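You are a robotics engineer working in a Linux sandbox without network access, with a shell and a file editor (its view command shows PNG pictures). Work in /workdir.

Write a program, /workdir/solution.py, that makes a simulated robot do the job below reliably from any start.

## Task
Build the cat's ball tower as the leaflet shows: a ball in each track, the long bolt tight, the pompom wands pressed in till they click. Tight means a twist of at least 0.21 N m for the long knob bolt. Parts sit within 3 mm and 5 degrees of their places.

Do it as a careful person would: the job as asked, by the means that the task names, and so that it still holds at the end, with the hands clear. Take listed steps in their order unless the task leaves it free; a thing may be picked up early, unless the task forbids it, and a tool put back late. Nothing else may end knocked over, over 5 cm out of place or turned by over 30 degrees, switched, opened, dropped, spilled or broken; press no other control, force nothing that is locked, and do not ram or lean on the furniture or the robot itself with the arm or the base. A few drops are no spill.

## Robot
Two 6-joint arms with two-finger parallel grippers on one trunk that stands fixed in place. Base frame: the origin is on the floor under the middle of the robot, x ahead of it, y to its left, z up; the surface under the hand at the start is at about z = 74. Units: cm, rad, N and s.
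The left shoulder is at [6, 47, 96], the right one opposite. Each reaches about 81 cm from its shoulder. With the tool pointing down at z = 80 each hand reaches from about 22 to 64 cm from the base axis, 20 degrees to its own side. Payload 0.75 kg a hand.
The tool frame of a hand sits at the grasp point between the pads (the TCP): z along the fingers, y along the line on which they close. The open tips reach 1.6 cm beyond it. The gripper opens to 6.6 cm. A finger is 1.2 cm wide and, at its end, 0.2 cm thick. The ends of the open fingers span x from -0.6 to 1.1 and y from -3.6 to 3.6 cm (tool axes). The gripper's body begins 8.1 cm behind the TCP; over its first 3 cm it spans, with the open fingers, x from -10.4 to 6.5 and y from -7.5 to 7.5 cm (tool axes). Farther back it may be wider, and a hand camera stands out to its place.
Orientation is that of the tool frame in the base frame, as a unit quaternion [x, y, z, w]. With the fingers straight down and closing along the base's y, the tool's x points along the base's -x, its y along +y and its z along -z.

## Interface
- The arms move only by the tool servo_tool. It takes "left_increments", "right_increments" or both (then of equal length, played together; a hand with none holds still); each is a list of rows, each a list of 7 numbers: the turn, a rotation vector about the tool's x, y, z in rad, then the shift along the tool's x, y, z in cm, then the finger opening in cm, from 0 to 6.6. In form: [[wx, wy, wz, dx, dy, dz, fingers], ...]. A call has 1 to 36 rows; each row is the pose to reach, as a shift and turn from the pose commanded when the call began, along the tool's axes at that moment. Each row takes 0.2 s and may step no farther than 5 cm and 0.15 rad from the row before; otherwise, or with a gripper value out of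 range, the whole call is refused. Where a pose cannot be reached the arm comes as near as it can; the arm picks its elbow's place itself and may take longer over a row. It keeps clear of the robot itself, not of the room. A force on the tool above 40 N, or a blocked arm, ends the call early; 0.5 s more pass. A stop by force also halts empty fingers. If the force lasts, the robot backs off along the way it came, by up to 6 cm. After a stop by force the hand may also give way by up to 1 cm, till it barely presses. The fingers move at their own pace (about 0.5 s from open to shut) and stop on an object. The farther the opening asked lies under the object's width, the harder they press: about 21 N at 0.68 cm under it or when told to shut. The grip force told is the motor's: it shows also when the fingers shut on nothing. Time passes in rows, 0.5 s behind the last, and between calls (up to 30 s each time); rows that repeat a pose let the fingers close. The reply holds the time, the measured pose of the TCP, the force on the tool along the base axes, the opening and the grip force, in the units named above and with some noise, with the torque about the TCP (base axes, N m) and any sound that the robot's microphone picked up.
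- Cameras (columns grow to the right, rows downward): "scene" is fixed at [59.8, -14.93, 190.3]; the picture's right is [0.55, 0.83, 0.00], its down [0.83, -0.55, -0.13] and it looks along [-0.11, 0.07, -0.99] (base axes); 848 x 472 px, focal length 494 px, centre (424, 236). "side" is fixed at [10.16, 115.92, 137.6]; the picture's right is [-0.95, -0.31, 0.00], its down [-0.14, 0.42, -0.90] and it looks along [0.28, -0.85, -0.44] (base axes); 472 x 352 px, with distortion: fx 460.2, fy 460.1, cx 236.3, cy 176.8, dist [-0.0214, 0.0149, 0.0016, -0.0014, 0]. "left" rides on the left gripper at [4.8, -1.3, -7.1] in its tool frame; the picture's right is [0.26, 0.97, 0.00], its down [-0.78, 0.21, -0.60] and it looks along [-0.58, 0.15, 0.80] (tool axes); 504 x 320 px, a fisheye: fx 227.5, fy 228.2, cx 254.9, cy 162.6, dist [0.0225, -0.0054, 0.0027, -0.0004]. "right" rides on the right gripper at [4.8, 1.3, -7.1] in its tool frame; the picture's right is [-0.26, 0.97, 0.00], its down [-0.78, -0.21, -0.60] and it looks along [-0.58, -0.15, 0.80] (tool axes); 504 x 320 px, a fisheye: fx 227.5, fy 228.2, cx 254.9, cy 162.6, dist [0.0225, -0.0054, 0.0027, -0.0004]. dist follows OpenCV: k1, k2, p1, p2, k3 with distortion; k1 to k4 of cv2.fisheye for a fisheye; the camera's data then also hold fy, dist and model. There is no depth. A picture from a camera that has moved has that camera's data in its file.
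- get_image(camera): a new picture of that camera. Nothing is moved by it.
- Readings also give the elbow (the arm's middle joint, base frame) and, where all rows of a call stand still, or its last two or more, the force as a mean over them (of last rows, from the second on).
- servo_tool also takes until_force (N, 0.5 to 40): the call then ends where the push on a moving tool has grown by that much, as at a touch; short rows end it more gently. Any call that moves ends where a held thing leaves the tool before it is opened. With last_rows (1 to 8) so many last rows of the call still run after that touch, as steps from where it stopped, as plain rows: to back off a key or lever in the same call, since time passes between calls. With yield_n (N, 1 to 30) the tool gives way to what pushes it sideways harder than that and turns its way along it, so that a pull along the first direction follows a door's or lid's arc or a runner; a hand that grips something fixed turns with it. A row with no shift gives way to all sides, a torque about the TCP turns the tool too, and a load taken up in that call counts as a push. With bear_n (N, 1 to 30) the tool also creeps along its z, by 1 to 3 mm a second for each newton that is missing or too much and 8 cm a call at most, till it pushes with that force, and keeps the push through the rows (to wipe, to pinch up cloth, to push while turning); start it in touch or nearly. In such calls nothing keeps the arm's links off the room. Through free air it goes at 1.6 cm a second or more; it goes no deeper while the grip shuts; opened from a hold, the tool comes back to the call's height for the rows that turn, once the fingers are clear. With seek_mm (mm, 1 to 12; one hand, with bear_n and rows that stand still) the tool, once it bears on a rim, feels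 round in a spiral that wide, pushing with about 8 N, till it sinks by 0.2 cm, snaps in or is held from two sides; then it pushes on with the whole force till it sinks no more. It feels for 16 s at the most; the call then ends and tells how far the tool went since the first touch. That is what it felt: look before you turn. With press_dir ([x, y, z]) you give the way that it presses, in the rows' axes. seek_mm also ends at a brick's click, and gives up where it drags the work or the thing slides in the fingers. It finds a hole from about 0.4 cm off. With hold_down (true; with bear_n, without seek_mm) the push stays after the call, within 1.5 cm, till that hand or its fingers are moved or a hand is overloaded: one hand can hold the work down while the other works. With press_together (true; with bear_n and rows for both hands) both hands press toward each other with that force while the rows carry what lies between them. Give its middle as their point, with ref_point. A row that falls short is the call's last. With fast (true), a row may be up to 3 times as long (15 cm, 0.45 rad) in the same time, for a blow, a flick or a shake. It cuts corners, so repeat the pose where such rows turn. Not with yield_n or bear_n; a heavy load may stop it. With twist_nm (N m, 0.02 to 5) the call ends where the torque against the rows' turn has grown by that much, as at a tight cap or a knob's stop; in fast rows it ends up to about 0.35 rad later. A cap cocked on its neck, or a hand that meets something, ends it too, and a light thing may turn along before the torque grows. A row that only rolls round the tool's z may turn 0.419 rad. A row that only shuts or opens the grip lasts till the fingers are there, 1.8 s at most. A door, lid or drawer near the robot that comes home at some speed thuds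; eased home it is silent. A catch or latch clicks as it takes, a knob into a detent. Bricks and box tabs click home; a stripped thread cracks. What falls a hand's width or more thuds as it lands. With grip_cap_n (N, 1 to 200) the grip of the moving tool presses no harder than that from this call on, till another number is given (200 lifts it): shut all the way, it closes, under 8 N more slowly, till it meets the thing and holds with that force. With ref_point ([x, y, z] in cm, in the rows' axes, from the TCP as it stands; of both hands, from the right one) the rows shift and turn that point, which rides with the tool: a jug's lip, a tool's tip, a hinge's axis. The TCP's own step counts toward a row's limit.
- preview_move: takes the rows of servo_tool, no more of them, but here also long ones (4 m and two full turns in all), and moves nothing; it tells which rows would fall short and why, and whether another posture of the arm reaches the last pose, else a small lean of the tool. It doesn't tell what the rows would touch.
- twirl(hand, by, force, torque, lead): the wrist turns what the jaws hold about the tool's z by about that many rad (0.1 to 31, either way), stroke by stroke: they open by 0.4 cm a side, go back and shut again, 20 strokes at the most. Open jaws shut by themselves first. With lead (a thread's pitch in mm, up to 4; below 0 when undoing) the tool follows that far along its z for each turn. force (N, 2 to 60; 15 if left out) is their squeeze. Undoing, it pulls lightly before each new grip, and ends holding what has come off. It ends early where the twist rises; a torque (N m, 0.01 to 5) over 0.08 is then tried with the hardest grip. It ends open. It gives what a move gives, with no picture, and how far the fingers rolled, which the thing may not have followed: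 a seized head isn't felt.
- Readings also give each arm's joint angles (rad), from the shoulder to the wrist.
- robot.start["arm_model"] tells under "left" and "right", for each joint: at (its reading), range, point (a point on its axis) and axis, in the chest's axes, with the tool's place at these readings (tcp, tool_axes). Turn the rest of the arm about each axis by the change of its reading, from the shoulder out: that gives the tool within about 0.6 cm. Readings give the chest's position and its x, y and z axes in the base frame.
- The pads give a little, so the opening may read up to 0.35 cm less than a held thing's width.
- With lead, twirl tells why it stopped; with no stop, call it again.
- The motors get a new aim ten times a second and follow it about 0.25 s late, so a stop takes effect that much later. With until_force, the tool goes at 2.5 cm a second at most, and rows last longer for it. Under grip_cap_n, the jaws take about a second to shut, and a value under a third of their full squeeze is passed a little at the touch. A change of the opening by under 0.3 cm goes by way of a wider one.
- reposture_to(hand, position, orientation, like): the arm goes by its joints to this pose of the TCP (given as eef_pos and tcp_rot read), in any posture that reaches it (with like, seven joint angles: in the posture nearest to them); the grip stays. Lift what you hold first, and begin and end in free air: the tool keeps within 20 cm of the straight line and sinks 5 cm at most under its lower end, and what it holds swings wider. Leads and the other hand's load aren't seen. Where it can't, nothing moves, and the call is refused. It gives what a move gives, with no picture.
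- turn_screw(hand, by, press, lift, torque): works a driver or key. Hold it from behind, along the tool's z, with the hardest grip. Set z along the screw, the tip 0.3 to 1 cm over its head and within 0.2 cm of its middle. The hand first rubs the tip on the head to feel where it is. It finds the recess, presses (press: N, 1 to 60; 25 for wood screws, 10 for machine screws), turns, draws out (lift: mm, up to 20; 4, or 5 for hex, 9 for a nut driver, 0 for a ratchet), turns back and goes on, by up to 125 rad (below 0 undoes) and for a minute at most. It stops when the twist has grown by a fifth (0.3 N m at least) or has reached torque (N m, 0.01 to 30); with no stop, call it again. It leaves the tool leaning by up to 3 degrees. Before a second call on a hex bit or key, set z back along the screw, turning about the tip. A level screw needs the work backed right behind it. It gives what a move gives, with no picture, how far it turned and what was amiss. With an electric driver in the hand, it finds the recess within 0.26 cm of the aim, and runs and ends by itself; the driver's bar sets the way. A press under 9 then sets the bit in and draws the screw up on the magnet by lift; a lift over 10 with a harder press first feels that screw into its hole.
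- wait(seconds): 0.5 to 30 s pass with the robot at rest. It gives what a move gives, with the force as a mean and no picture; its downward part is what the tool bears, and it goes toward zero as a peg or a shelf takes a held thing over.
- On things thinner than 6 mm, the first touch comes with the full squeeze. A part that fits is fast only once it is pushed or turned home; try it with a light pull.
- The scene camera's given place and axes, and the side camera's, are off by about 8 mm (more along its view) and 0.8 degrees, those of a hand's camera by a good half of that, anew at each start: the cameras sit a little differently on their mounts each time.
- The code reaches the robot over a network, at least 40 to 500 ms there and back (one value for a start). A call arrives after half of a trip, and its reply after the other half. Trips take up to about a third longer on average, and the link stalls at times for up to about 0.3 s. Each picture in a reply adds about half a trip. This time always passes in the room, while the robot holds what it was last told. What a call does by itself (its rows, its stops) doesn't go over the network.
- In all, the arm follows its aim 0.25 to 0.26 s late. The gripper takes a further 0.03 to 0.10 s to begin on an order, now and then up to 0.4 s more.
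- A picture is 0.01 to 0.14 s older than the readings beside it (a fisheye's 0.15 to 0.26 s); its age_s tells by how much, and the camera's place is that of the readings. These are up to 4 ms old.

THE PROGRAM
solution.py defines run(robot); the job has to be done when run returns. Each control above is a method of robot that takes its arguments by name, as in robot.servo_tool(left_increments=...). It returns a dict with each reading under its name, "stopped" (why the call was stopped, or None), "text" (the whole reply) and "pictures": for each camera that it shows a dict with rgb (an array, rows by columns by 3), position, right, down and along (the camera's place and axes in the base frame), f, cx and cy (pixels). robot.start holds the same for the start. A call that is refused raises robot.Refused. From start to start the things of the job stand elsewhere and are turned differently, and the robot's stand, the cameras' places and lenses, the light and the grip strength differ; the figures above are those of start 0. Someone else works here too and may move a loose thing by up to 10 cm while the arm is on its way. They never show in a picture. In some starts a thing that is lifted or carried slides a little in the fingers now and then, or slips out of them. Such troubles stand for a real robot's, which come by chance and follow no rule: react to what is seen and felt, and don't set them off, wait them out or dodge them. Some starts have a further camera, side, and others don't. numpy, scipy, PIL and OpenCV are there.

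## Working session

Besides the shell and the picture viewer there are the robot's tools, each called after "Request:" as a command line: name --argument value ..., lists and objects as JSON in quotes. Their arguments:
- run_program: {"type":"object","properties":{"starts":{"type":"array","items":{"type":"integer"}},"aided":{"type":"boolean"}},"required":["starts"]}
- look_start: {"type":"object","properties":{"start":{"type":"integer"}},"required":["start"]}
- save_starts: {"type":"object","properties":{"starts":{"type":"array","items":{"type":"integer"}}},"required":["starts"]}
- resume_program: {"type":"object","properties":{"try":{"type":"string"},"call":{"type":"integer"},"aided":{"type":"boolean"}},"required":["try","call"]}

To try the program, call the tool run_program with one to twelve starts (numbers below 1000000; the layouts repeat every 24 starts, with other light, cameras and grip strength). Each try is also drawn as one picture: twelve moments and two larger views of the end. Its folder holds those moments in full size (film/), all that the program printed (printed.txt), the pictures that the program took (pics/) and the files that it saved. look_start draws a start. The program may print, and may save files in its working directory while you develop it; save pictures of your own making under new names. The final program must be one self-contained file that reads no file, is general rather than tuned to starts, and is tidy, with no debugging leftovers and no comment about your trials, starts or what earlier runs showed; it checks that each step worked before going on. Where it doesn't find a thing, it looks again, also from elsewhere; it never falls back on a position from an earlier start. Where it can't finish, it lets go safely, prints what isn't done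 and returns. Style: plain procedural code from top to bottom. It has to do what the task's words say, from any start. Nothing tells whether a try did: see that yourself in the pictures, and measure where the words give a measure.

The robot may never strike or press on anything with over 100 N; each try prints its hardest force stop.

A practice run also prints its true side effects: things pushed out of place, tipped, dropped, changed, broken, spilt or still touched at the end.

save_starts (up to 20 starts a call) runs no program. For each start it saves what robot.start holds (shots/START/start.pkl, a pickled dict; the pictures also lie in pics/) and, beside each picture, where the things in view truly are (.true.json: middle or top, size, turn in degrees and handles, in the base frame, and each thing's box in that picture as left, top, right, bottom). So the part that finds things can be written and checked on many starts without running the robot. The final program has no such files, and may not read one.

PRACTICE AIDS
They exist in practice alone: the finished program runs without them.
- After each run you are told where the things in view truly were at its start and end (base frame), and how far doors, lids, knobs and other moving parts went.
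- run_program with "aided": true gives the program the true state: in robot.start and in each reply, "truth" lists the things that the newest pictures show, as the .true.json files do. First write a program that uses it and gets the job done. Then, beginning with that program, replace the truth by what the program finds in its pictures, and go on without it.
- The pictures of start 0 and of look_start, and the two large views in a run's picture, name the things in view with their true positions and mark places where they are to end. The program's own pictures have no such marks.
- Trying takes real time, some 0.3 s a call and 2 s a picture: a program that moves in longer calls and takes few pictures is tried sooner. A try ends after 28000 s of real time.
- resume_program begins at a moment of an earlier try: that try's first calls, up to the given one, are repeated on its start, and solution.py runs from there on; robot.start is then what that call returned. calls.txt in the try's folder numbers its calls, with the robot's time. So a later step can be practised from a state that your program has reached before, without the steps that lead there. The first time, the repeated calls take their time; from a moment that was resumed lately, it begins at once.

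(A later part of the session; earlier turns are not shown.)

```bash
cd /workdir && wc -l src/*.py tools/*.py && cat src/a_head.py src/b_arm.py
```

```text
   134 src/a_head.py
   301 src/b_arm.py
   419 src/c_vision.py
   123 src/d_find.py
   280 src/e_plan.py
   271 src/f_map.py
   272 src/g_hand.py
   419 src/h_fit.py
    72 src/k_main.py
    60 src/x0.py
    83 src/x1.py
    90 src/x2.py
    75 src/x3.py
    19 src/x4.py
    16 src/x5.py
    42 src/x6.py
    16 src/x7.py
    79 src/y_dev.py
    45 tools/dev.py
     9 tools/ed.py
   109 tools/fake.py
    73 tools/g1.py
    42 tools/g2.py
    44 tools/g3.py
    25 tools/g4.py
    35 tools/g5.py
    24 tools/kin.py
    16 tools/mont.py
     7 tools/mv.py
    24 tools/ortho.py
    12 tools/resume.py
    20 tools/room.py
    19 tools/show.py
     9 tools/t.py
    14 tools/t_ball.py
    18 tools/t_find.py
    20 tools/t_plan.py
    14 tools/truth.py
  3350 total
"""Builds the cat's ball tower.

Lengths are in cm, angles in rad unless named in degrees, and poses are 4 x 4 matrices in the base frame.
"""
import cv2
import numpy as np
from scipy import ndimage
from scipy.optimize import nnls
from scipy.spatial.distance import cdist
from scipy.spatial.transform import Rotation

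HANDS = ("left", "right")
UP = np.array([0.0, 0.0, 1.0])
DEG = np.pi / 180
TABLE = 74.0
BOARD = 74.9
GROUND = (TABLE + BOARD) / 2

# Every thing is a stack of cylinders (radius, bottom, top) about its own z.
SHAPES = {
    "base": [(11.8, -2.8, 0.0)],
    "wide": [(10.0, -2.0, 0.0)],
    "narrow": [(8.6, -2.0, 0.0)],
    "roof": [(7.0, -2.2, 0.0), (1.5, 0.0, 1.4)],
    "post": [(0.51, -2.35, -1.45), (0.81, -1.45, 1.45), (0.51, 1.45, 2.35)],
    "ball": [(1.1, -1.8, 1.8), (1.8, -1.1, 1.1)],
    "bolt": [(0.27, -18.7, -0.8), (1.5, -0.8, 0.8)],
    "wand": [(0.51, -2.05, -1.15), (0.81, -1.15, 1.1), (0.35, 1.1, 4.8), (1.3, 4.8, 7.5)],
    "thread": [(0.29, -18.7, -15.8)],
    "knob": [(1.5, -0.8, 0.8)],
    "tower": [(10.0, 0.0, 5.0), (8.6, 5.0, 10.0), (3.2, 10.0, 14.0)],
    "mast": [(2.3, 0.0, 16.0)],
    "tube": [(0.9, -8.5, 0.0)],
    "leaflet": [(26.0, -2.0, 0.0)],
}
DISCS = ("base", "wide", "narrow", "roof")
COUNTS = {"base": 1, "wide": 1, "narrow": 1, "roof": 1, "ball": 3, "wand": 3, "bolt": 1, "post": 9}
WIDTHS = {"wide": 0.4, "narrow": 0.4, "roof": 3.0, "ball": 3.6, "wand": 1.6, "bolt": 0.6, "post": 1.6}
HUB = {"base": 7.2, "wide": 5.4, "narrow": 4.0}
GROOVE, RIM, BEVEL = 1.5, 0.4, 0.08
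PIN = 0.9
POST_RING = 2.4
WAND_RING = 5.0
BALL = 1.8
POMPOM, POMPOM_HEIGHT = 1.37, 6.15
SHAFT = 17.9
TIGHT = 0.21


# ---------------------------------------------------------------- geometry

def unit(v):
    v = np.asarray(v, float)
    return v / np.maximum(np.linalg.norm(v, axis=-1, keepdims=True), 1e-12)


def length(v):
    return np.linalg.norm(v, axis=-1)


def wrap(angle, period=2 * np.pi):
    return (angle + period / 2) % period - period / 2


def bearing(v):
    return np.arctan2(v[1], v[0])


def level(angle):
    angle = np.asarray(angle, float)
    return np.stack([np.cos(angle), np.sin(angle), 0 * angle], -1)


def rot_x(a):
    c, s = np.cos(a), np.sin(a)
    return np.array([[1, 0, 0], [0, c, -s], [0, s, c]])


def rot_y(a):
    c, s = np.cos(a), np.sin(a)
    return np.array([[c, 0, s], [0, 1, 0], [-s, 0, c]])


def rot_z(a):
    c, s = np.cos(a), np.sin(a)
    return np.array([[c, -s, 0], [s, c, 0], [0, 0, 1]])


def rot(vector):
    return cv2.Rodrigues(np.array(vector, float))[0]


def rotvec(R):
    return Rotation.from_matrix(R[:3, :3]).as_rotvec()


def swing(a, b):
    """The shortest turn that takes direction a to direction b."""
    axis = np.cross(a, b)
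    return rot(unit(axis) * np.arctan2(length(axis), np.dot(a, b)))


def pose(position=(0, 0, 0), R=None):
    T = np.eye(4)
    T[:3, 3] = position
    if R is not None:
        T[:3, :3] = R
    return T


def inverse(T):
    return pose(-T[:3, :3].T @ T[:3, 3], T[:3, :3].T)


def apply(T, points):
    return np.asarray(points, float) @ T[:3, :3].T + T[:3, 3]


def shifted(T, shift):
    return pose(T[:3, 3] + shift, T[:3, :3])


def raised(T, height):
    return shifted(T, height * UP)


def nudged(T, step):
    return pose(T[:3, 3] + step[:3], rot(step[3:]) @ T[:3, :3])


def step_to(A, B):
    return np.r_[B[:3, 3] - A[:3, 3], rotvec(B[:3, :3] @ A[:3, :3].T)]


# ---------------------------------------------------------------- arms

UPPER_ARM, FOREARM, HAND_LENGTH, SHOULDER_ZERO = 30.594, 30.0, 19.98, 1.375
LOWEST = np.array([-2.25, -1.15, 0.3, -2.55, 0.08, -3.02])
HIGHEST = np.array([2.25, 1.218, 2.75, 2.55, 2.17, 3.02])
RESERVE = np.array([0.09, 0.003, 0.08, 0.09, 0.05, 0.09])
SOFTNESS = np.array([4.0, 4.0, 5.0, 10.0, 8.0, 10.0]) / 1000
PINCH = np.array([0.25, 0.0, 1.1])
# Cross-sections of a finger: z, least x, greatest x, inner y, outer y.
FINGER = np.array([(1.6, -0.25, 0.75, 0.0, 0.2), (-0.5, -1.0, 1.2, 0.2, 1.1), (-2.8, -1.83, 1.66, 0.43, 2.1),
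                   (-3.7, -2.15, 1.9, 0.5, 2.4), (-4.6, -2.5, 2.7, 0.55, 2.6), (-5.6, -2.8, 3.05, 0.6, 2.7),
                   (-6.4, -2.8, 3.0, 0.6, 2.8), (-8.0, -2.8, 2.7, 0.6, 3.2)])
# Spheres (x, y, z, radius) round the rest of the hand.
PALM = np.array([(0, y, -9.8, 2.5) for y in (-5.3, -2.7, 0, 2.7, 5.3)]
                + [(5.4, y, -8.1, 1.4) for y in (-1.3, 1.3)] + [(-8.8, y, -11.9, 3.0) for y in (-0.7, 0.7)]
                + [(-0.5, 0, -12, 3.7), (0, 0, -16, 3.5), (0, 0, -20, 4.0)])
# An arm's tilt turns its tool's orientation as read into the one it really has; all poses here are the real ones.
ARMS = {hand: {"tilt": np.eye(3)} for hand in HANDS}
SOUNDS = []


class Trouble(Exception):
    """A step did not work out."""


def other(hand):
    return "left" if hand == "right" else "right"


def tool_pose(hand, q):
    waist = rot_z(q[0])
    forearm = waist @ rot_y(q[1] + q[2] - np.pi / 2)
    R = forearm @ rot_x(q[3]) @ rot_y(q[4]) @ rot_x(q[5]) @ rot_y(np.pi / 2)
    upper = waist @ rot_y(q[1] - SHOULDER_ZERO)
    reach = UPPER_ARM * upper[:, 0] + FOREARM * forearm[:, 0] + HAND_LENGTH * R[:, 2]
    return pose(ARMS[hand]["shoulder"] + reach, ARMS[hand]["tilt"] @ R)


def joints(hand, T):
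    """Joint angles for one pose or many; beyond its reach the arm is stretched."""
    R = ARMS[hand]["tilt"].T @ T[..., :3, :3]
    wrist = T[..., :3, 3] - HAND_LENGTH * R[..., 2] - ARMS[hand]["shoulder"]
    waist = np.arctan2(wrist[..., 1], wrist[..., 0])
    rise = np.arcsin(wrist[..., 2] / length(wrist))
    d = np.clip(length(wrist), 5, 60.45)
    above = np.arccos((UPPER_ARM ** 2 + d * d - FOREARM ** 2) / (2 * UPPER_ARM * d))
    dip = np.arccos((FOREARM ** 2 + d * d - UPPER_ARM ** 2) / (2 * FOREARM * d)) - rise
    out = level(waist)
    x = out * np.cos(dip)[..., None] - UP * np.sin(dip)[..., None]
    z = out * np.sin(dip)[..., None] + UP * np.cos(dip)[..., None]
    W = np.stack([x, level(waist + np.pi / 2), z], -2) @ R
    shoulder = SHOULDER_ZERO - rise - above
    return np.stack([waist, shoulder, np.pi / 2 - shoulder + dip, np.arctan2(W[..., 1, 2], -W[..., 2, 2]),
                     np.arccos(np.clip(W[..., 0, 2], -1, 1)), np.arctan2(W[..., 0, 1], -W[..., 0, 0])], -1)


def slack(hand, T):
    """The least angle by which the joints stay inside their working range; below zero out of reach."""
    q = joints(hand, T)
    return (np.minimum(q - LOWEST, HIGHEST - q) - RESERVE).min(-1)


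def strain(hand, T):
    """A cost for joints near their limits and for a wrist that is nearly straight; infinite out of reach."""
    margin, bend = slack(hand, T), joints(hand, T)[..., 4]
    return np.where(margin > 0, 80 * np.maximum(0.3 - margin, 0) ** 2 + 30 * np.maximum(0.62 - bend, 0) ** 2, np.inf)


def jacobian_at(hand, q):
    T = tool_pose(hand, q)
    return np.array([step_to(T, tool_pose(hand, q + d)) for d in np.eye(6) * 1e-4]).T / 1e-4


def friction(hand, q):
    """By how much each joint's command has to lead it: the middle and the half width of the band in which it sticks."""
    out = max(length((apply(tool_pose(hand, q), [0, 0, -14]) - ARMS[hand]["shoulder"])[:2]) - 31, -8)
    return (np.array([0, -0.65 * out, 1, 0, -2, 0]) / 1000, np.array([3.5, 15 + 0.32 * out, 6, 3, 4, 3]) / 1000)


def listen(reply):
    if reply.get("heard"):
        SOUNDS.append(str(reply["heard"]))
    return reply


def take_readings(reply):
    for hand, arm in ARMS.items():
        arm["tool"] = pose(reply[hand + "_eef_pos"], arm["tilt"] @ Rotation.from_quat(reply[hand + "_tcp_rot"]).as_matrix())
        arm["gap"] = reply[hand + "_finger_gap"]
        arm["force"] = np.array(reply[hand + "_contact_force"])
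        arm["torque"] = np.array(reply[hand + "_wrist_torque"])
    return listen(reply)


def set_up_arms(robot):
    take_readings(robot.start)
    for hand, arm in ARMS.items():
        shoulder = np.add(robot.start["arm_model"][hand]["point"][1], robot.start["chest position"])
        arm.update(shoulder=shoulder, command=arm["tool"], opening=6.6, drift=np.zeros(6), play=np.zeros(6), trust=0.5, load=None)
        arm["eye"] = camera(robot.start["pictures"][hand])
        arm["eye"]["T"] = arm["mount"] = find_mount(arm["eye"], hand, arm["gap"])
        cover_fingers(arm["eye"], np.eye(4), 6.6)


def forget_command(hand):
    """After a call that ends by itself the command lies near the tool; the next free move tells the rest."""
    ARMS[hand].update(command=ARMS[hand]["tool"], trust=0.0)


def resting(hand):
    """Whether something bears the tool up with more force than the joints' friction can feign."""
    return ARMS[hand]["force"][2] > 17


def row(hand, T):
    arm = ARMS[hand]
    step, axes = step_to(arm["command"], T), arm["command"][:3, :3].T
    return [float(value) for value in (*axes @ step[3:], *axes @ arm["tilt"] @ step[:3], arm["opening"])]


def send(robot, hand, commands, **options):
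    """Plays commanded poses, one a row. Gives the last reply."""
    arm = ARMS[hand]
    rows = [arm["command"]]
    for T in commands:
        start, step = rows[-1], step_to(rows[-1], T)
        count = int(max(length(step[:3]) / 4.9, length(step[3:]) / 0.147)) + 1
        rows += [nudged(start, step * (k + 1) / count) for k in range(count)]
    for first in range(1, len(rows), 36):
        part = rows[first:first + 36]
        reply = take_readings(robot.servo_tool(**{hand + "_increments": [row(hand, T) for T in part]}, **options))
        arm["command"] = part[-1]
        short = any("out of reach" in name for name in reply)
        if reply["stopped"] or short:
            forget_command(hand)
            break
    if arm["load"] and arm["gap"] < 0.4 * WIDTHS[arm["load"]["kind"]] - 0.06:
        arm["load"]["state"], arm["load"] = "loose", None
        raise Trouble("a part slipped out of the fingers")
    if short or reply["stopped"] and not options:
        raise Trouble("the arm was stopped on its way")
    return reply


def follow(robot, hand, path, push=None, rest=1, free=True, **options):
    """Takes the joints along a path, one entry a row, leading each by its friction and by a wanted push (N)."""
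    arm = ARMS[hand]
    start = joints(hand, arm["tool"])
    middle, band = friction(hand, start)
    state = np.clip((joints(hand, arm["command"]) - start - arm["drift"] - middle) / band, -1, 1)
    path = np.array([start] + list(path))
    commands = []
    for k in range(1, len(path)):
        state = np.clip(state + (path[min(k + 1, len(path) - 1)] - path[k - 1]) / 0.001, -1, 1)
        middle, band = friction(hand, path[k])
        q = path[k] + middle + band * state + arm["drift"]
        if push is not None:
            q = q + SOFTNESS * (jacobian_at(hand, path[k])[:3].T @ push[k - 1]) / 100
        commands.append(tool_pose(hand, np.clip(q, LOWEST, HIGHEST)))
    arm["play"] = state
    reply = send(robot, hand, commands + commands[-1:] * rest, **options)
    if free and not reply["stopped"] and not resting(hand):
        miss = np.clip(path[-1] - joints(hand, arm["tool"]), -0.04, 0.04)
        arm["drift"] = np.clip(arm["drift"] + (1 - arm["trust"]) * miss * (np.abs(state) > 0.9), -0.06, 0.06)
        arm["trust"] = 0.5
    return reply


def paced(hand, path, speed):
    """Picks rows from a finely divided joint path so that the tool starts and stops gently."""
    poses = [tool_pose(hand, q) for q in path]
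    steps = np.array([step_to(a, b) for a, b in zip(poses, poses[1:])])
    cost = np.max([length(steps[:, :3]), length(steps[:, 3:]) * 32, np.abs(np.diff(path, axis=0)).max(1) * 26], 0)
    along = np.r_[0, np.cumsum(cost + 1e-6)]
    count = 1
    while True:
        k = np.arange(count)
        strides = np.minimum(speed * np.minimum(0.3 + 0.5 * k, 0.15 + 0.35 * k[::-1]), speed)
        if strides.sum() >= along[-1]:
            break
        count += 1
    marks = np.cumsum(strides) * along[-1] / strides.sum()
    return np.array([np.interp(marks, along, joint) for joint in np.transpose(path)]).T


def line(A, B, count):
    step = step_to(A, B)
    return np.array([nudged(A, step * share) for share in np.linspace(0, 1, count)])


def glide(robot, hand, goal, speed=2.5, **options):
    """A straight move; speed in cm a row."""
    return follow(robot, hand, paced(hand, joints(hand, line(ARMS[hand]["tool"], goal, 16)), speed), **options)


def miss_at(hand, goal, point):
    """The shift and turn that a point riding with the tool still has to make."""
    return step_to(ARMS[hand]["tool"] @ pose(point), goal @ pose(point))


def inch(robot, hand, miss, point):
    """One small step, made mostly by the joints that need not turn back for it."""
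    arm = ARMS[hand]
    q = joints(hand, arm["tool"])
    jacobian = jacobian_at(hand, q)
    jacobian[:3] += np.cross(jacobian[3:].T, arm["tool"][:3, :3] @ point).T
    weight = np.array([30, 30, 12, 45, 45, 60])
    reluctance = np.array([150, 60, 100, 40, 40, 20]) + np.array([225, 900, 150, 60, 60, 30]) * [1 - arm["play"], 1 + arm["play"]]
    system = np.vstack([np.hstack([jacobian, -jacobian]) * weight[:, None], np.diag(reluctance.ravel())])
    step = np.subtract(*nnls(system, np.r_[miss * weight, np.zeros(12)])[0].reshape(2, 6))
    play = np.where(np.abs(step) > 0.0006, np.sign(step), arm["play"])
    step = np.clip(step, -0.03, 0.03) + 0.6 * friction(hand, q)[1] * (play - arm["play"])
    arm["play"] = play
    send(robot, hand, [tool_pose(hand, np.clip(joints(hand, arm["command"]) + step, LOWEST, HIGHEST))])


def trim(robot, hand, goal, point=PINCH, within=0.1):
    for _ in range(4):
        miss = miss_at(hand, goal, point)
        note("trim", miss * [1, 1, 1, 57, 57, 57])  # dev
        if length(miss * [1, 1, 0.6, 0, 0, 2]) < within or ARMS[hand]["force"][2] > 12 and miss[2] < 0:
            break
        inch(robot, hand, miss, point)


def settle(robot, hand, goal, point=PINCH, within=0.1, speed=1.5):
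    """A straight move that ends exactly."""
    for _ in range(2):
        glide(robot, hand, goal, speed)
        if length(miss_at(hand, goal, point)[:3]) < 0.5 or resting(hand):
            break
    trim(robot, hand, goal, point, within)


def adjust(robot, hand, goal, point=PINCH, within=0.12):
    """Like settle, but by small steps alone where the tool is nearly there."""
    far = length(miss_at(hand, goal, point) * [1, 1, 1, 12, 12, 12]) > 0.6
    (settle if far else trim)(robot, hand, goal, point, within)


def relax(robot, hand):
    """Takes all push off the tool where it stands."""
    q = joints(hand, ARMS[hand]["tool"])
    send(robot, hand, [tool_pose(hand, q + friction(hand, q)[0] + ARMS[hand]["drift"])] * 2)


def touch_down(robot, hand, way):
    """Goes on along the fingers, this far at most, until they rest on the table."""
    arm, start = ARMS[hand], ARMS[hand]["tool"]
    for depth in np.arange(0.6, way, 0.3):
        goal = drawn_back(start, -depth)
        follow(robot, hand, [np.clip(joints(hand, goal), LOWEST, HIGHEST)], free=False)
        note("touch", depth, miss_at(hand, goal, PINCH)[:3], arm["force"])  # dev
        if arm["force"][2] > 11 and miss_at(hand, goal, PINCH)[2] < -0.3:
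            return relax(robot, hand)


def fingers(robot, hand, opening, **options):
    ARMS[hand]["opening"] = float(np.clip(opening, 0, 6.6))
    return send(robot, hand, [ARMS[hand]["command"]] * 2, **options)


def aim(heading, lean=0.0):
    """The tool pointing down with its camera facing the heading, the fingers swung that way by lean."""
    return rot_z(heading) @ rot_y(-lean) @ np.diag([-1.0, 1.0, -1.0])


def hand_spheres(gap):
    """Spheres (x, y, z, radius) in the tool's frame that stand for a hand; its fingers are bare points."""
    heights = np.array([1.6, 1.1, 0.5, -0.2, -1.0, -1.9, -2.8, -3.7, -4.6, -5.6, -6.8])
    x0, x1, y0, y1 = (np.interp(-heights, -FINGER[:, 0], column) for column in FINGER.T[1:])
    points = [np.stack([x, side * (gap / 2 + y), heights, 0 * x], 1)
              for side in (-1, 1) for x in (x0, (x0 + x1) / 2, x1) for y in (y0, y1)]
    return np.vstack(points + [PALM])


def placed(T, spheres):
    """Spheres that ride on one pose or many, in the base frame."""
    centres = spheres[:, :3] @ np.swapaxes(T[..., :3, :3], -1, -2) + T[..., None, :3, 3]
    return np.concatenate([centres, np.broadcast_to(spheres[:, 3:], centres.shape[:-1] + (1,))], -1)


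def link_spheres(hand, T):
    q = joints(hand, T)
    shoulder, wrist = ARMS[hand]["shoulder"], T[..., None, :3, 3] - HAND_LENGTH * T[..., None, :3, 2]
    rise = SHOULDER_ZERO - q[..., 1:2]
    elbow = (shoulder + UPPER_ARM * (level(q[..., 0]) * np.cos(rise) + UP * np.sin(rise)))[..., None, :]
    shares = np.linspace(0, 1, 7)[:-1, None]
    centres = np.concatenate([shoulder + (elbow - shoulder) * shares, elbow + (wrist - elbow) * shares], -2)
    return np.concatenate([centres, np.full(centres.shape[:-1] + (1,), 4.3)], -1)


def pinching(point, R):
    """The tool's pose with this orientation and the middle of its finger ends on this point."""
    return pose(np.asarray(point, float) - R @ PINCH, R)


def drawn_back(T, distance):
    return T @ pose(-distance * UP)
```

```bash
cd /workdir && cat src/e_plan.py src/f_map.py
```

```text
# ---------------------------------------------------------------- keeping clear of things
# A thing is a dict of kind, pose T and state: loose, held, built, fixed, or doubtful for a holder of unknown height.

WORLD = {"things": [], "shift": np.zeros(3), "failures": [], "free places": [], "brought": False, "idle twists": []}
DICE = np.random.default_rng(0)
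BRUSH = -0.4
# Boxes (least and greatest corner) that the arms stay out of: the robot's own bench, and what adjoins the table's ends.
BENCH = np.array([(-30, -70, 0), (18.5, 70, 86)])
TABLE_ENDS = np.array([[(-200, -200, 0), (200, -69, 250)], [(-13, 54.5, 0), (200, 200, 92)]])


def things(state, kind=None):
    return [thing for thing in WORLD["things"] if thing["state"] == state and kind in (None, thing["kind"])]


def solids(kind):
    """A thing as hollow cylinders: inner radius, outer radius, bottom, top."""
    if kind in HUB:
        radius, bottom, top = SHAPES[kind][0]
        return [(-9, HUB[kind], bottom, top), (-9, radius, bottom, -GROOVE), (radius - RIM, radius, bottom, top)]
    return [(-9, *cylinder) for cylinder in SHAPES[kind]]


def distance_to(kind, T, spheres):
    local = apply(inverse(T), spheres[..., :3])
    r, z = np.hypot(local[..., 0], local[..., 1]), local[..., 2]
    least = np.inf
    for inner, outer, bottom, top in solids(kind):
        across, along = np.maximum(inner - r, r - outer), np.maximum(bottom - z, z - top)
        gap = np.hypot(np.maximum(across, 0), np.maximum(along, 0)) + np.minimum(np.maximum(across, along), 0)
        least = np.minimum(least, (gap - spheres[..., 3]).min(-1))
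    return least


def between(a, b):
    """The least gap between each set of spheres in a and the spheres b."""
    gaps = cdist(a[..., :3].reshape(-1, 3), b[:, :3]) - b[:, 3]
    return (gaps.min(1).reshape(a.shape[:-1]) - a[..., 3]).min(-1)


def part_spheres(kind):
    if kind in DISCS:
        radius, bottom, _ = SHAPES[kind][0]
        centres = np.vstack([circle(bottom / 2 * UP, r, int(3 * r), "", 0)[0] for r in (radius - 1, radius - 4.5)])
        return np.c_[centres, np.full(len(centres), 1.1)]
    if kind == "ball":
        return np.array([[0, 0, 0, BALL]])
    return np.array([(0, 0, z, radius) for radius, bottom, top in SHAPES[kind]
                     for z in np.linspace(bottom + radius, top - radius, 2 + int(top - bottom))])


def underside(kind, T):
    """The point under a part's middle, level with its lowest point."""
    spheres = placed(T, part_spheres(kind))
    return np.array([*spheres[:, :2].mean(0), (spheres[:, 2] - spheres[:, 3]).min()])


def room_for(hand, tools, gap, skip=None, load=None, partner=False):
    """How far the arm stays from the table, the things and the other arm, for each of these tool poses."""
    body = hand_spheres(gap)
    body[:, 3] += 0.7 * (body[:, 3] > 0)
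    if load is not None:
        body = np.vstack([body, placed(load["grip"], part_spheres(load["kind"]))])
    spheres = np.concatenate([placed(tools, body), link_spheres(hand, tools)], -2)
    solid = spheres[0, :, 3] > 0
    room = (spheres[..., 2] - spheres[..., 3] - np.where(solid, BOARD, TABLE - 2)).min(-1)
    for least, greatest in [BENCH, *(TABLE_ENDS + WORLD["middle"] * [1, 1, 0] if "middle" in WORLD else [])]:
        outside = length(spheres[..., :3] - np.clip(spheres[..., :3], least, greatest))
        room = np.minimum(room, (outside - spheres[..., 3]).min(-1) - 1)
    low, high = spheres[..., :3].min((0, 1)), spheres[..., :3].max((0, 1))
    for thing in WORLD["things"]:
        centre, size = thing["T"][:3, 3], np.abs(SHAPES[thing["kind"]]).max()
        if thing is not skip and thing["state"] != "held" and length(centre - np.clip(centre, low, high)) < size + 7:
            gap = distance_to(thing["kind"], thing["T"], spheres)
            room = np.minimum(room, np.maximum(gap - 0.3, 0.2 + 0.03 * gap) if thing["state"] == "doubtful" else gap)
    far = ARMS[other(hand)]
    others = [placed(far["tool"], PALM), link_spheres(other(hand), far["tool"])]
    if not partner:
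        others.append(placed(far["tool"], hand_spheres(far["gap"])[::4] + [0, 0, 0, 1]))
        if far["load"]:
            others.append(placed(far["tool"] @ far["load"]["grip"], part_spheres(far["load"]["kind"])))
    return np.minimum(room, between(spheres[:, solid | (np.arange(len(solid)) % 4 == 0)], np.vstack(others)) - 1)


def effort(hand, tools, gap, backs=(), rises=(), **options):
    """A cost for each tool pose, with the ways drawn back and raised from it; infinite where the arm cannot go."""
    flat = tools.reshape(-1, 4, 4)
    stations = np.array([flat] + [drawn_back(flat, back) for back in backs] + [pose(rise * UP) @ flat for rise in rises])
    cost = strain(hand, stations).max(0)
    room = np.full(len(flat), 3.0)
    for poses in stations:
        alive = np.isfinite(cost) & (room > BRUSH)
        if alive.any():
            room[alive] = np.minimum(room[alive], room_for(hand, poses[alive], gap, **options))
    cost += np.where(room > BRUSH, 1.2 / np.maximum(room, 0.2) - 0.4 + 30 * np.maximum(0.2 - room, 0), np.inf)
    return (cost + 0.15 * (joints(hand, flat)[:, [3, 5]] ** 2).sum(1)).reshape(tools.shape[:-2])


def route(hand, start, goal):
    """By how much the way between two poses lacks room, and its joint path, over the lowest height that keeps clear."""
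    arm = ARMS[hand]
    best = (np.inf, None)
    for height in (0, 84, 89, 94, 100, 106, 112, 119):
        up, down = (joints(hand, line(T, raised(T, max(height - T[2, 3], 0)), 10)) for T in (start, goal))
        path = np.vstack([up, np.linspace(up[-1], down[-1], 30), down[::-1]])
        path = np.clip(ndimage.uniform_filter1d(np.pad(path, ((2, 2), (0, 0)), "edge"), 5, 0, mode="nearest"), LOWEST, HIGHEST)
        path[:, 2] = np.maximum(path[:, 2], min(0.65, path[0, 2], path[-1, 2]))
        tools = np.array([tool_pose(hand, q) for q in path])
        room = room_for(hand, tools, max(arm["gap"], arm["opening"]), load=arm["load"])
        ends = [room[k] + 0.25 * length(tools[:, :3, 3] - tools[k, :3, 3]) - 0.4 for k in (0, -1)]
        lack = (np.minimum(np.min(ends, 0), 3.0) - room).max()
        if lack < best[0] - 0.1:
            best = (lack, path)
        if lack <= 0:
            break
    if best[0] > 0: note("route", hand, height, best[0])  # dev
    return best


def home(hand):
    """The arm folded back over the robot's own bench; with a part in it the hand stays over the table, beside the tower."""
    side, shoulder = 1 if hand == "right" else -1, ARMS[hand]["shoulder"]
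    if not ARMS[hand]["load"]:
        return pose(shoulder + [-3, 23 * side, 10], aim(97 * DEG * side))
    point = np.array([*WORLD["middle"][:2], 99]) - [7, 30 * side, 0]
    return pose(point, aim(bearing(point - shoulder), (55 if ARMS[hand]["load"]["kind"] == "bolt" else 15) * DEG))


def travel(robot, hand, goal):
    """A move through free air, by way of the arm's home if the direct way is too tight."""
    arm = ARMS[hand]
    lack, path = route(hand, arm["tool"], goal)
    if lack > 1:
        lacks, legs = zip(route(hand, arm["tool"], home(hand)), route(hand, home(hand), goal))
        if max(lacks) < lack - 0.5:
            path = np.vstack(legs)
    follow(robot, hand, paced(hand, path, 3.2 if arm["load"] else 4.4))


def park(robot, hand):
    if length((ARMS[hand]["tool"] - home(hand))[:3, 3]) > 3:
        travel(robot, hand, home(hand))


def empty_first():
    return sorted(HANDS, key=lambda hand: ARMS[hand]["load"] is not None)


# ---------------------------------------------------------------- ways to hold a part

HEADINGS = np.arange(36) * 10 * DEG
TURNS = np.array([pose(R=rot_z(heading)) for heading in HEADINGS])
FLIP = pose(R=rot_x(np.pi))
HAND_OVER = 5.0
BOLT_RELEASE = 0.4


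def styles(kind):
    """Ways to hold a part: upside down or not, the pinched point, the lean in degrees, a cost to fit it so, and any roll."""
    if kind in HUB:
        return [(0, (0, side * (SHAPES[kind][0][0] - RIM / 2), -0.85), lean, (lean / 22) ** 2)
                for side in (-1, 1) for lean in (-12, 0, 12, 22, 32, 40)]
    if kind == "roof":
        return [(0, (0, 0, 0.8), lean, (lean / 30) ** 2) for lean in (0, 10, 20, 28, 35, 42)]
    if kind == "ball":
        return ([(flip, (0, 0, 0), lean, 0) for flip in (0, 1) for lean in (0, 15, 28, 38, 46, 53, 60)]
                + [(0, (-short, 0, 0), lean, 2 + 10 * short, roll)
                   for short in (0, 0.3) for lean in (44, 51, 58, 66) for roll in (-135, -45, 45, 135)])
    if kind == "bolt":
        return ([(0, (0.1, 0, -14.3), lean, ((lean - 55) / 8) ** 2) for lean in (53, 58, 64)]
                + [(0, (np.sign(lean) * (0.6 - 0.035 * down), 0, -down), lean, np.inf)
                   for down in (8.0, 6.0, 10.0, 4.5, 12.0, 3.0, 14.0) for lean in (60, 75, 90, 105, 118, -65, -90, -115)])
    across = (60, 75, 90, 105, 120, -60, -75, -90, -105, -120)
    if kind == "wand":
        return ([(0, (0, 0, 0.55), lean, ((lean - 33) / 10) ** 2) for lean in (30, 38, 46)]
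                + [(0, (0, 0, -0.75), lean, np.inf) for lean in across + (150, -150, 180)])
    return ([(flip, (0, 0, up), lean, ((lean - 32) / 13) ** 2 + 3 * (up - 0.8))
             for flip in (0, 1) for up in (0.8, 1.1) for lean in (12, 23, 31, 38, 45)]
            + [(flip, (0, 0, 1.05), lean, np.inf) for flip in (0, 1) for lean in across])


def grasps(kind):
    """Tool poses in the part's frame, by style and heading."""
    return np.array([(FLIP if flip else np.eye(4)) @ TURNS @ pinching(point, aim(0, lean * DEG) @ rot_z(sum(roll) * DEG))
                     for flip, point, lean, _, *roll in styles(kind)])


def placings(kind, place, grip):
    """All poses in the tower's frame in which a part is in its place."""
    if kind == "ball":
        turns = np.array([pose(R=aim(heading, lean * DEG) @ grip[:3, :3]) for heading in HEADINGS[::2] for lean in (10, 25, 40)])
        return np.vstack([pose(turn[:3, :3] @ place[:3, 3]) @ turns for turn in TURNS[::3]])
    return place @ (TURNS[::12] if kind in DISCS else TURNS)


def placing_effort(hand, kind, poses, grasp):
    tools = WORLD["tower"] @ poses @ grasp
    if kind == "bolt":
        lowest = BOLT_RELEASE - apply(grasp, PINCH)[2]
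        return effort(hand, pose(lowest * UP) @ tools, 1.5, backs=(4,), rises=(4, 7))
    cost = effort(hand, tools, WIDTHS[kind] + 0.9, backs=(3,), rises=(5,))
    return cost + 8 * (1 + tools[..., 2, 2]) if kind == "ball" else cost


def fitting_costs(kind, place):
    """For each hand and grasp, the cost of fitting the part with it."""
    table, costs = grasps(kind), {}
    for hand in HANDS:
        costs[hand], known = np.full(table.shape[:2], np.inf), {}
        for k, (_, point, lean, cost, *_) in enumerate(styles(kind)):
            if kind in DISCS:
                costs[hand][k] = cost + np.tile(placing_effort(hand, kind, place, table[k]).reshape(3, 12).min(0), 3)
            elif np.isfinite(cost):
                key, grasp = kind == "ball" or (point, lean), pinching(point, aim(0, lean * DEG))
                if key not in known:
                    known[key] = placing_effort(hand, kind, placings(kind, place, inverse(grasp)), grasp).min()
                costs[hand][k] = cost + known[key]
    return costs


def cost_to_go(costs, hand):
    return np.minimum(costs[hand], min(HAND_OVER + costs[other(hand)].min(), 2 * HAND_OVER + costs[hand].min()))


def best_grasp(hand, thing, costs, chance, near=None):
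    """The cheapest way for this hand to take a loose thing: its cost and the tool's pose in the thing's frame."""
    kind = thing["kind"]
    table = grasps(kind)
    tools = thing["T"] @ table
    dig = underside(kind, thing["T"])[2] - placed(tools, hand_spheres(WIDTHS[kind] + 0.8))[..., 2].min(-1)
    usable = (tools[..., 2, 2] < (-0.4 if kind == "ball" else -0.45)) & (np.abs(tools[..., 2, 1]) < 0.66) & (dig < 0.3)
    cost = np.full(usable.shape, np.inf)
    if usable.any():
        cost[usable] = effort(hand, tools[usable], WIDTHS[kind] + 1.0, backs=(2, 5, 9), rises=(5,), skip=thing)
    cost += cost_to_go(costs, hand) + 5 * (1 + tools[..., 2, 2]) + 4 * np.abs(tools[..., 2, 1]) + 6 * np.maximum(dig, 0)
    cost += chance * DICE.random(cost.shape)
    if near is not None:
        cost += np.minimum(3 * np.abs(tools - near)[..., :3, :3].max((-1, -2)), 1)
    best = np.unravel_index(cost.argmin(), cost.shape)
    return cost[best], table[best]


def plan_meeting(giver, costs):
    """Where one hand holds a part out over the table, and the grasp with which the other takes it; or None."""
    taker, thing = other(giver), ARMS[giver]["load"]
    kind, grip = thing["kind"], thing["grip"]
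    table, cost = grasps(kind).reshape(-1, 4, 4), cost_to_go(costs, taker).ravel()
    holder = placed(inverse(grip), hand_spheres(ARMS[giver]["gap"]))
    apart = np.min([between(placed(table, hand_spheres(WIDTHS[kind] + wider)), holder) for wider in (0, 2)], 0)
    cost = np.where(apart > 0.3, cost + 2.5 / np.clip(apart, 0.3, 3), np.inf)
    keep = np.isfinite(cost) & (cost < cost.min() + 4)
    table, cost = table[keep], cost[keep]

    count, tower = 1500, WORLD["tower"][:3, 3]
    near = tower[0] - (8 if kind in DISCS else 15)
    points = DICE.uniform([near, max(tower[1] + 14, -12), 83], [near + 14, 24, 99], (count, 3))
    if kind in DISCS:
        parts = np.array([pose(point, rot_z(DICE.uniform(0, 2 * np.pi))) for point in points])
    else:
        turns = DICE.uniform([-50, 20, -170], [50, 115, 170], (count, 3)) * DEG
        parts = np.array([pinching(point, aim(bearing(point - ARMS[giver]["shoulder"]) + a, b) @ rot_z(c)) @ grip
                          for point, (a, b, c) in zip(points, turns)])
    giving = effort(giver, parts @ inverse(grip), WIDTHS[kind] + 1.5, backs=(5,), load=thing, partner=True)
    giving += 0.12 * (points[:, 2] - 83)
    chosen = np.argsort(giving)[:300]
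    tools = parts[chosen, None] @ table
    total = giving[chosen, None] + cost
    total = total + strain(taker, drawn_back(tools, -2.5)) / 2 + 4 * np.maximum(tools[..., 2, :3] @ [-0.3, 0, 0.95] + 0.35, 0)
    rough = total + strain(taker, tools) + 0.15 * (joints(taker, tools)[..., [3, 5]] ** 2).sum(-1)
    rows, columns = np.unravel_index(np.argsort(rough, None)[:500], rough.shape)
    if not len(rows):
        return None
    total = total[rows, columns] + effort(taker, tools[rows, columns], WIDTHS[kind] + 2.5, backs=(5, 10), partner=True)
    if not np.isfinite(total.min()):
        return None
    best = total.argmin()
    note("meeting", total[best], parts[chosen[rows[best]]][:3, 3])  # dev
    return parts[chosen[rows[best]]] @ inverse(grip), table[columns[best]]


# ---------------------------------------------------------------- the map of the table

CONVINCING = {"base": 0.5, "wide": 0.45, "narrow": 0.6, "roof": 0.6, "ball": 0.68, "wand": 0.68, "bolt": 0.55, "post": 0.72}


def part_model(kind):
    return lambda eye: outline(kind, eye, range(3))


def tower_outline(eye):
    """The edges in sight of all that is built, in the base's frame."""
    built = [thing for thing in things("built") if thing["kind"] != "ball"]
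    discs = [thing for thing in built if thing["kind"] in DISCS]
    edges = []
    for thing in built:
        kind, place = thing["kind"], thing["place"]
        if kind == "bolt" or kind == "post" and place[2, 3] < discs[-1]["place"][2, 3]:
            continue
        own = outline(kind, apply(inverse(place), eye), range(3))
        for points, tangents, outward, name, reach in own[:1] if kind in DISCS and thing is not discs[-1] else own:
            edge = apply(place, points), tangents @ place[:3, :3].T, outward @ place[:3, :3].T, name, reach
            edges.append((edge, thing))
    points = np.vstack([edge[0] for edge, _ in edges])
    hidden = np.zeros(len(points), bool)
    for thing in built:
        foreign = np.concatenate([np.full(len(edge[0]), owner is not thing) for edge, owner in edges])
        inward = inverse(thing["place"])
        for radius, bottom, top in SHAPES[thing["kind"]]:
            hidden |= foreign & pierces(apply(inward, eye), apply(inward, points), (radius + 0.08, bottom, top), 1.0)
    parts = np.split(hidden, np.cumsum([len(edge[0]) for edge, _ in edges])[:-1])
    return [only(edge, ~part) for (edge, _), part in zip(edges, parts)]


def move_tower(T):
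    WORLD["tower"] = pose([*T[:2, 3], TABLE - SHAPES["base"][0][1]], rot_z(bearing(T[:3, 0])))
    for thing in things("built"):
        thing["T"] = WORLD["tower"] @ thing["place"]


def add_to_tower(kind, place):
    WORLD["things"].append({"kind": kind, "state": "built", "place": place, "T": WORLD["tower"] @ place})


def shift_map(shift):
    """A close look corrects the whole map, and in part the scene camera's place."""
    shift = np.array([*shift[:2], 0.0])
    WORLD["shift"] = np.clip(WORLD["shift"] + 0.5 * shift, -3.5, 3.5)
    WORLD["tower"] = shifted(WORLD["tower"], shift)
    for thing in WORLD["things"]:
        thing["T"] = shifted(thing["T"], shift)


def turn_tower(cam, T):
    """Turns the tower's pose about its axis onto the holes and pegs in the picture."""
    def model(eye):
        return [edge for edge in tower_outline(eye) if edge[3] in ("dark", "white", "pink")]

    turns = [T @ pose(R=rot_z(angle * DEG)) for angle in range(-60, 61, 4)]
    scores = np.ravel([match(cam, turned, model, np.zeros((1, 3)), 0.25) + np.zeros(1) for turned in turns])
    return turns[scores.argmax()] if scores.max() > scores[15] + 0.15 else T


def see_tower(hand, cam, before=(), still=False):
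    """Finds the tower in a hand's picture, near where that hand saw it last, and sets the hand level by it.

    Before it stand parts (kind, pose, margin in pixels). For a hand that has kept still, the tower can only have slid.
    """
    arm, view = ARMS[hand], dict(cam, free=cam["free"].copy())
    for part in before:
        cover_part(view, *part)
    guess = arm["tower"]
    spread = [0.3, 0.3, 0.002, 1e-4, 1e-4, DEG] if still else [2, 2, 2, DEG, DEG, 4 * DEG]
    T, quality = fit(view, guess, tower_outline, spread)
    if quality < 0.7:
        rough = search(view, guess, tower_outline, 3.5, 0.5, (0.0,) if still else (-0.8, 0.0, 0.8))
        T, quality = best_of((T, quality), fit(view, rough, tower_outline, spread, reaches=(14, 10, 6, 4, 2)))
    if not still:
        T, quality = best_of((T, quality), fit(view, turn_tower(view, T), tower_outline, spread, reaches=(5, 3, 2)))
    keep_fit(cam, "tower", T, quality, guess)  # dev
    if quality < 0.4:
        raise Trouble("the tower is not where it was")
    if not still or length(step_to(guess, T) * [1, 1, 0, 0, 0, 3]) > 0.12:
        arm["tower"] = level_hand(hand, cam, T)


def scene_view(robot, name="scene"):
    cam = camera(listen(robot.get_image(camera=name))["pictures"][name])
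    if name == "scene":
        cam["T"] = shifted(cam["T"], WORLD["shift"])
    for hand in HANDS:
        cover_arm(cam, hand, 1.0)
    keep_look(cam, name)  # dev
    return cam


def top_disc():
    return [thing for thing in things("built") if thing["kind"] in DISCS][-1]


def before_disc(cam, point, among):
    eye = cam["T"][:3, 3]
    return any(pierces(apply(inverse(disc["T"]), eye), apply(inverse(disc["T"]), [point]), SHAPES[disc["kind"]][0])[0]
               for disc in among if disc["kind"] in DISCS)


def over_tower(cam, point):
    return before_disc(cam, point, things("built"))


def has_pompom(cam, T):
    """Tells a wand's foot from a post."""
    return sample(cue(cam, "pink"), project(cam, apply(T, np.outer([-1, 1], POMPOM_HEIGHT * UP)))).max() > 0.7


def loose_in(cam, kind, area):
    """Loose things of a kind in a picture, on the table or left on top of the tower, the likeliest first."""
    top = top_disc()
    found = [pair for pair in spot(cam, kind, area) if not over_tower(cam, pair[1][:3, 3])]
    if kind != "ball":
        reach = 4 if kind in DISCS else SHAPES[top["kind"]][0][0]
        ground = top["T"][2, 3] + (3.5 if kind in DISCS else -GROOVE / 2)
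        found += [pair for pair in spot(cam, kind, around(top["T"][:3, 3], reach), ground) if over_tower(cam, pair[1][:3, 3])]
    found = [{"kind": kind, "state": "loose", "T": T, "score": score - 0.25 * (kind == "post" and has_pompom(cam, T))}
             for score, T in found]
    return sorted(found, key=lambda thing: 0.08 * failures_at(thing) - thing["score"])


def failures_at(thing):
    return sum(kind == thing["kind"] and length((place - thing["T"][:3, 3])[:2]) < 2 for kind, place in WORLD["failures"])


def holders_in(cam, area):
    """The bolt's tall holder in the scene camera's picture or, till it is known, all bores that may be its top."""
    top = BOARD - SHAPES["tube"][0][1]
    if "tube pixel" in WORLD:
        return [{"kind": "tube", "state": "fixed", "T": pose(at_height(cam, WORLD["tube pixel"], top))}]
    near = things("loose", "bolt") + things("loose", "wand") + things("loose", "narrow")
    found = []
    for point, depth in sorted(spot_bores(cam, area, top), key=lambda bore: -bore[1]):
        gaps = [distance_to(thing["kind"], thing["T"], np.array([[*point[:2], BOARD + 1, 0]])) for thing in near]
        if depth > 0.22 and 0.3 < min(gaps, default=0) < 12 and not before_disc(cam, point, WORLD["things"]):
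            found.append({"kind": "tube", "state": "doubtful", "T": pose(point)})
    return found


def survey(robot):
    """With both arms out of the way, maps the tower and all loose parts anew."""
    for hand in empty_first():
        park(robot, hand)
    cam = scene_view(robot)
    for span, step in ((2.5, 0.4), (14, 0.7)):
        rough = search(cam, WORLD["tower"], tower_outline, span, step)
        T, quality = fit(cam, rough, tower_outline, [2, 2, 0.3, 0.01, 0.01, 0.1], reaches=(4, 3, 2))
        if quality > 0.6:
            move_tower(T)
            break
    keep_fit(cam, "tower", T, quality)  # dev
    WORLD["things"] = things("built") + things("fixed", "mast")
    WORLD["view"] = cam
    middle = WORLD["middle"] + WORLD["shift"]
    WORLD["area"] = area = np.array([middle[0] - 26, middle[0] + 19, middle[1] - 64, middle[1] + 58])
    foot = spot_leaflet(cam, middle)
    if foot is not None:
        WORLD["things"].append({"kind": "leaflet", "state": "fixed", "T": pose(foot, rot_y(-75 * DEG)) @ pose([8, 0, 0])})
    for thing in things("built"):
        if thing["kind"] not in DISCS + ("ball",):
            cover_part(cam, thing["kind"], thing["T"], 1)
    for kind, count in COUNTS.items():
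        wanted = count - len(things("built", kind))
        for thing in loose_in(cam, kind, area)[:wanted] if wanted else []:
            if thing["score"] > CONVINCING[kind]:
                WORLD["things"].append(thing)
                keep_fit(cam, kind, thing["T"], thing["score"], quiet=True)  # dev
                if kind not in DISCS:
                    cover_part(cam, kind, thing["T"], 0)
    WORLD["things"] += holders_in(cam, area)
    note("survey", {k: [int(100 * t["score"]) for t in things("loose", k)] for k in COUNTS}, len(things("doubtful")))  # dev


def look_down(robot, hand, point, distance, lean=5):
    """A picture of a place from above, or None where this hand cannot take one."""
    toward = bearing(point - ARMS[hand]["shoulder"])
    ways = np.array([(turn, each, more) for turn in (0, -30, 30) for each in (5, 15, 25, 35, 45) for more in (0, 6, 12, 18)])
    tools = np.array([drawn_back(pinching(point, aim(toward + turn * DEG, each * DEG)), distance + more)
                      for turn, each, more in ways])
    cost = effort(hand, tools, 6.6) + ((ways[:, 1] - lean) / 30) ** 2 + ways[:, 2] / 3
    if not np.isfinite(cost.min()):
        return None
    park(robot, other(hand))
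    ARMS[hand].update(opening=6.6, tower=WORLD["tower"])
    travel(robot, hand, tools[cost.argmin()])
    return look(robot, hand)


def nearest_hand(point):
    return min(HANDS, key=lambda hand: length(point - ARMS[hand]["shoulder"]))


def other_views(robot, area):
    """Pictures of the table from elsewhere: the side camera's if there is one, then the hands' all over it."""
    if "side" in robot.start["pictures"]:
        yield scene_view(robot, "side"), area
    for y in np.arange(area[2] + 14, area[3] - 8, 18):
        for x in (area[0] + 9, area[1] - 17):
            point = np.array([x, y, GROUND])
            cam = look_down(robot, nearest_hand(point), point, 20)
            if cam is not None:
                yield cam, np.clip(around(point, 18), area[[0, 0, 2, 2]], area[[1, 1, 3, 3]])


def hunt(robot, kind):
    """Looks from elsewhere for a part that the scene camera does not show clearly."""
    for thing in loose_in(WORLD["view"], kind, WORLD["area"])[:1]:
        if thing["score"] > 0.45 and not failures_at(thing):
            WORLD["things"].append(thing)
            return
    for cam, area in other_views(robot, WORLD["area"]):
        for thing in things("built") + things("loose"):
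            if thing["kind"] not in DISCS:
                cover_part(cam, thing["kind"], thing["T"], 8)
        for thing in loose_in(cam, kind, area)[:1]:
            if thing["score"] > CONVINCING[kind] - 0.1 and failures_at(thing) < 2:
                WORLD["things"].append(thing)
                return
    raise Trouble(f"no {kind} is to be seen")


def find_holder(robot):
    """Tells the bolt's tall holder, which the hands must keep clear of, from the low ones that look alike from above."""
    shifts, model = grid(2.5, 0.1), part_model("tube")
    for thing in sorted(things("doubtful")[:6], key=lambda bore: -bore["T"][0, 3]):
        point = thing["T"][:3, 3]
        cam = look_down(robot, nearest_hand(point), point, 9, 20)
        if cam is not None:
            rough = shifted(thing["T"], shifts[agreement(cam, thing["T"], model, shifts).argmax()])
            T, quality = fit(cam, rough, model, [1, 1, 0.5, DEG, DEG, 0.1], reaches=(4, 3, 2))
            keep_fit(cam, "tube", T, quality, thing["T"])  # dev
            if quality > 0.55:
                WORLD["tube pixel"] = project(WORLD["view"], point)
                return


def find_base(robot):
    """Starts the map with the base, which each hand then measures from close by."""
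    for hand in HANDS:
        park(robot, hand)
    area = np.array([25.0, 80.0, -60.0, 50.0])
    score, T = spot(scene_view(robot), "base", area, TABLE)[0]
    views = other_views(robot, area)
    while score < CONVINCING["base"]:
        cam, part = next(views, (None, None))
        if cam is None:
            raise Trouble("no base is to be seen")
        score, T = spot(cam, "base", part, TABLE)[0]
    WORLD.update(things=[], middle=T[:3, 3] - WORLD["shift"])
    move_tower(T)
    add_to_tower("base", np.eye(4))
    survey(robot)
    near = nearest_hand(T[:3, 3])
    for hand in (other(near), near):
        cam = look_down(robot, hand, WORLD["tower"][:3, 3] - 8 * (hand != near) * unit(T[:3, 3] - ARMS[hand]["shoulder"]), 11)
        T, quality = fit_disc(cam, WORLD["tower"], "base", 6) if cam else (None, 0)
        keep_fit(cam, "base", T, quality, WORLD["tower"])  # dev
        if quality > 0.5:
            T = level_hand(hand, cam, T)
        elif hand == near:
            raise Trouble("the base's holes are not to be seen")
    shift_map(T[:3, 3] - WORLD["tower"][:3, 3])
    move_tower(T)
```

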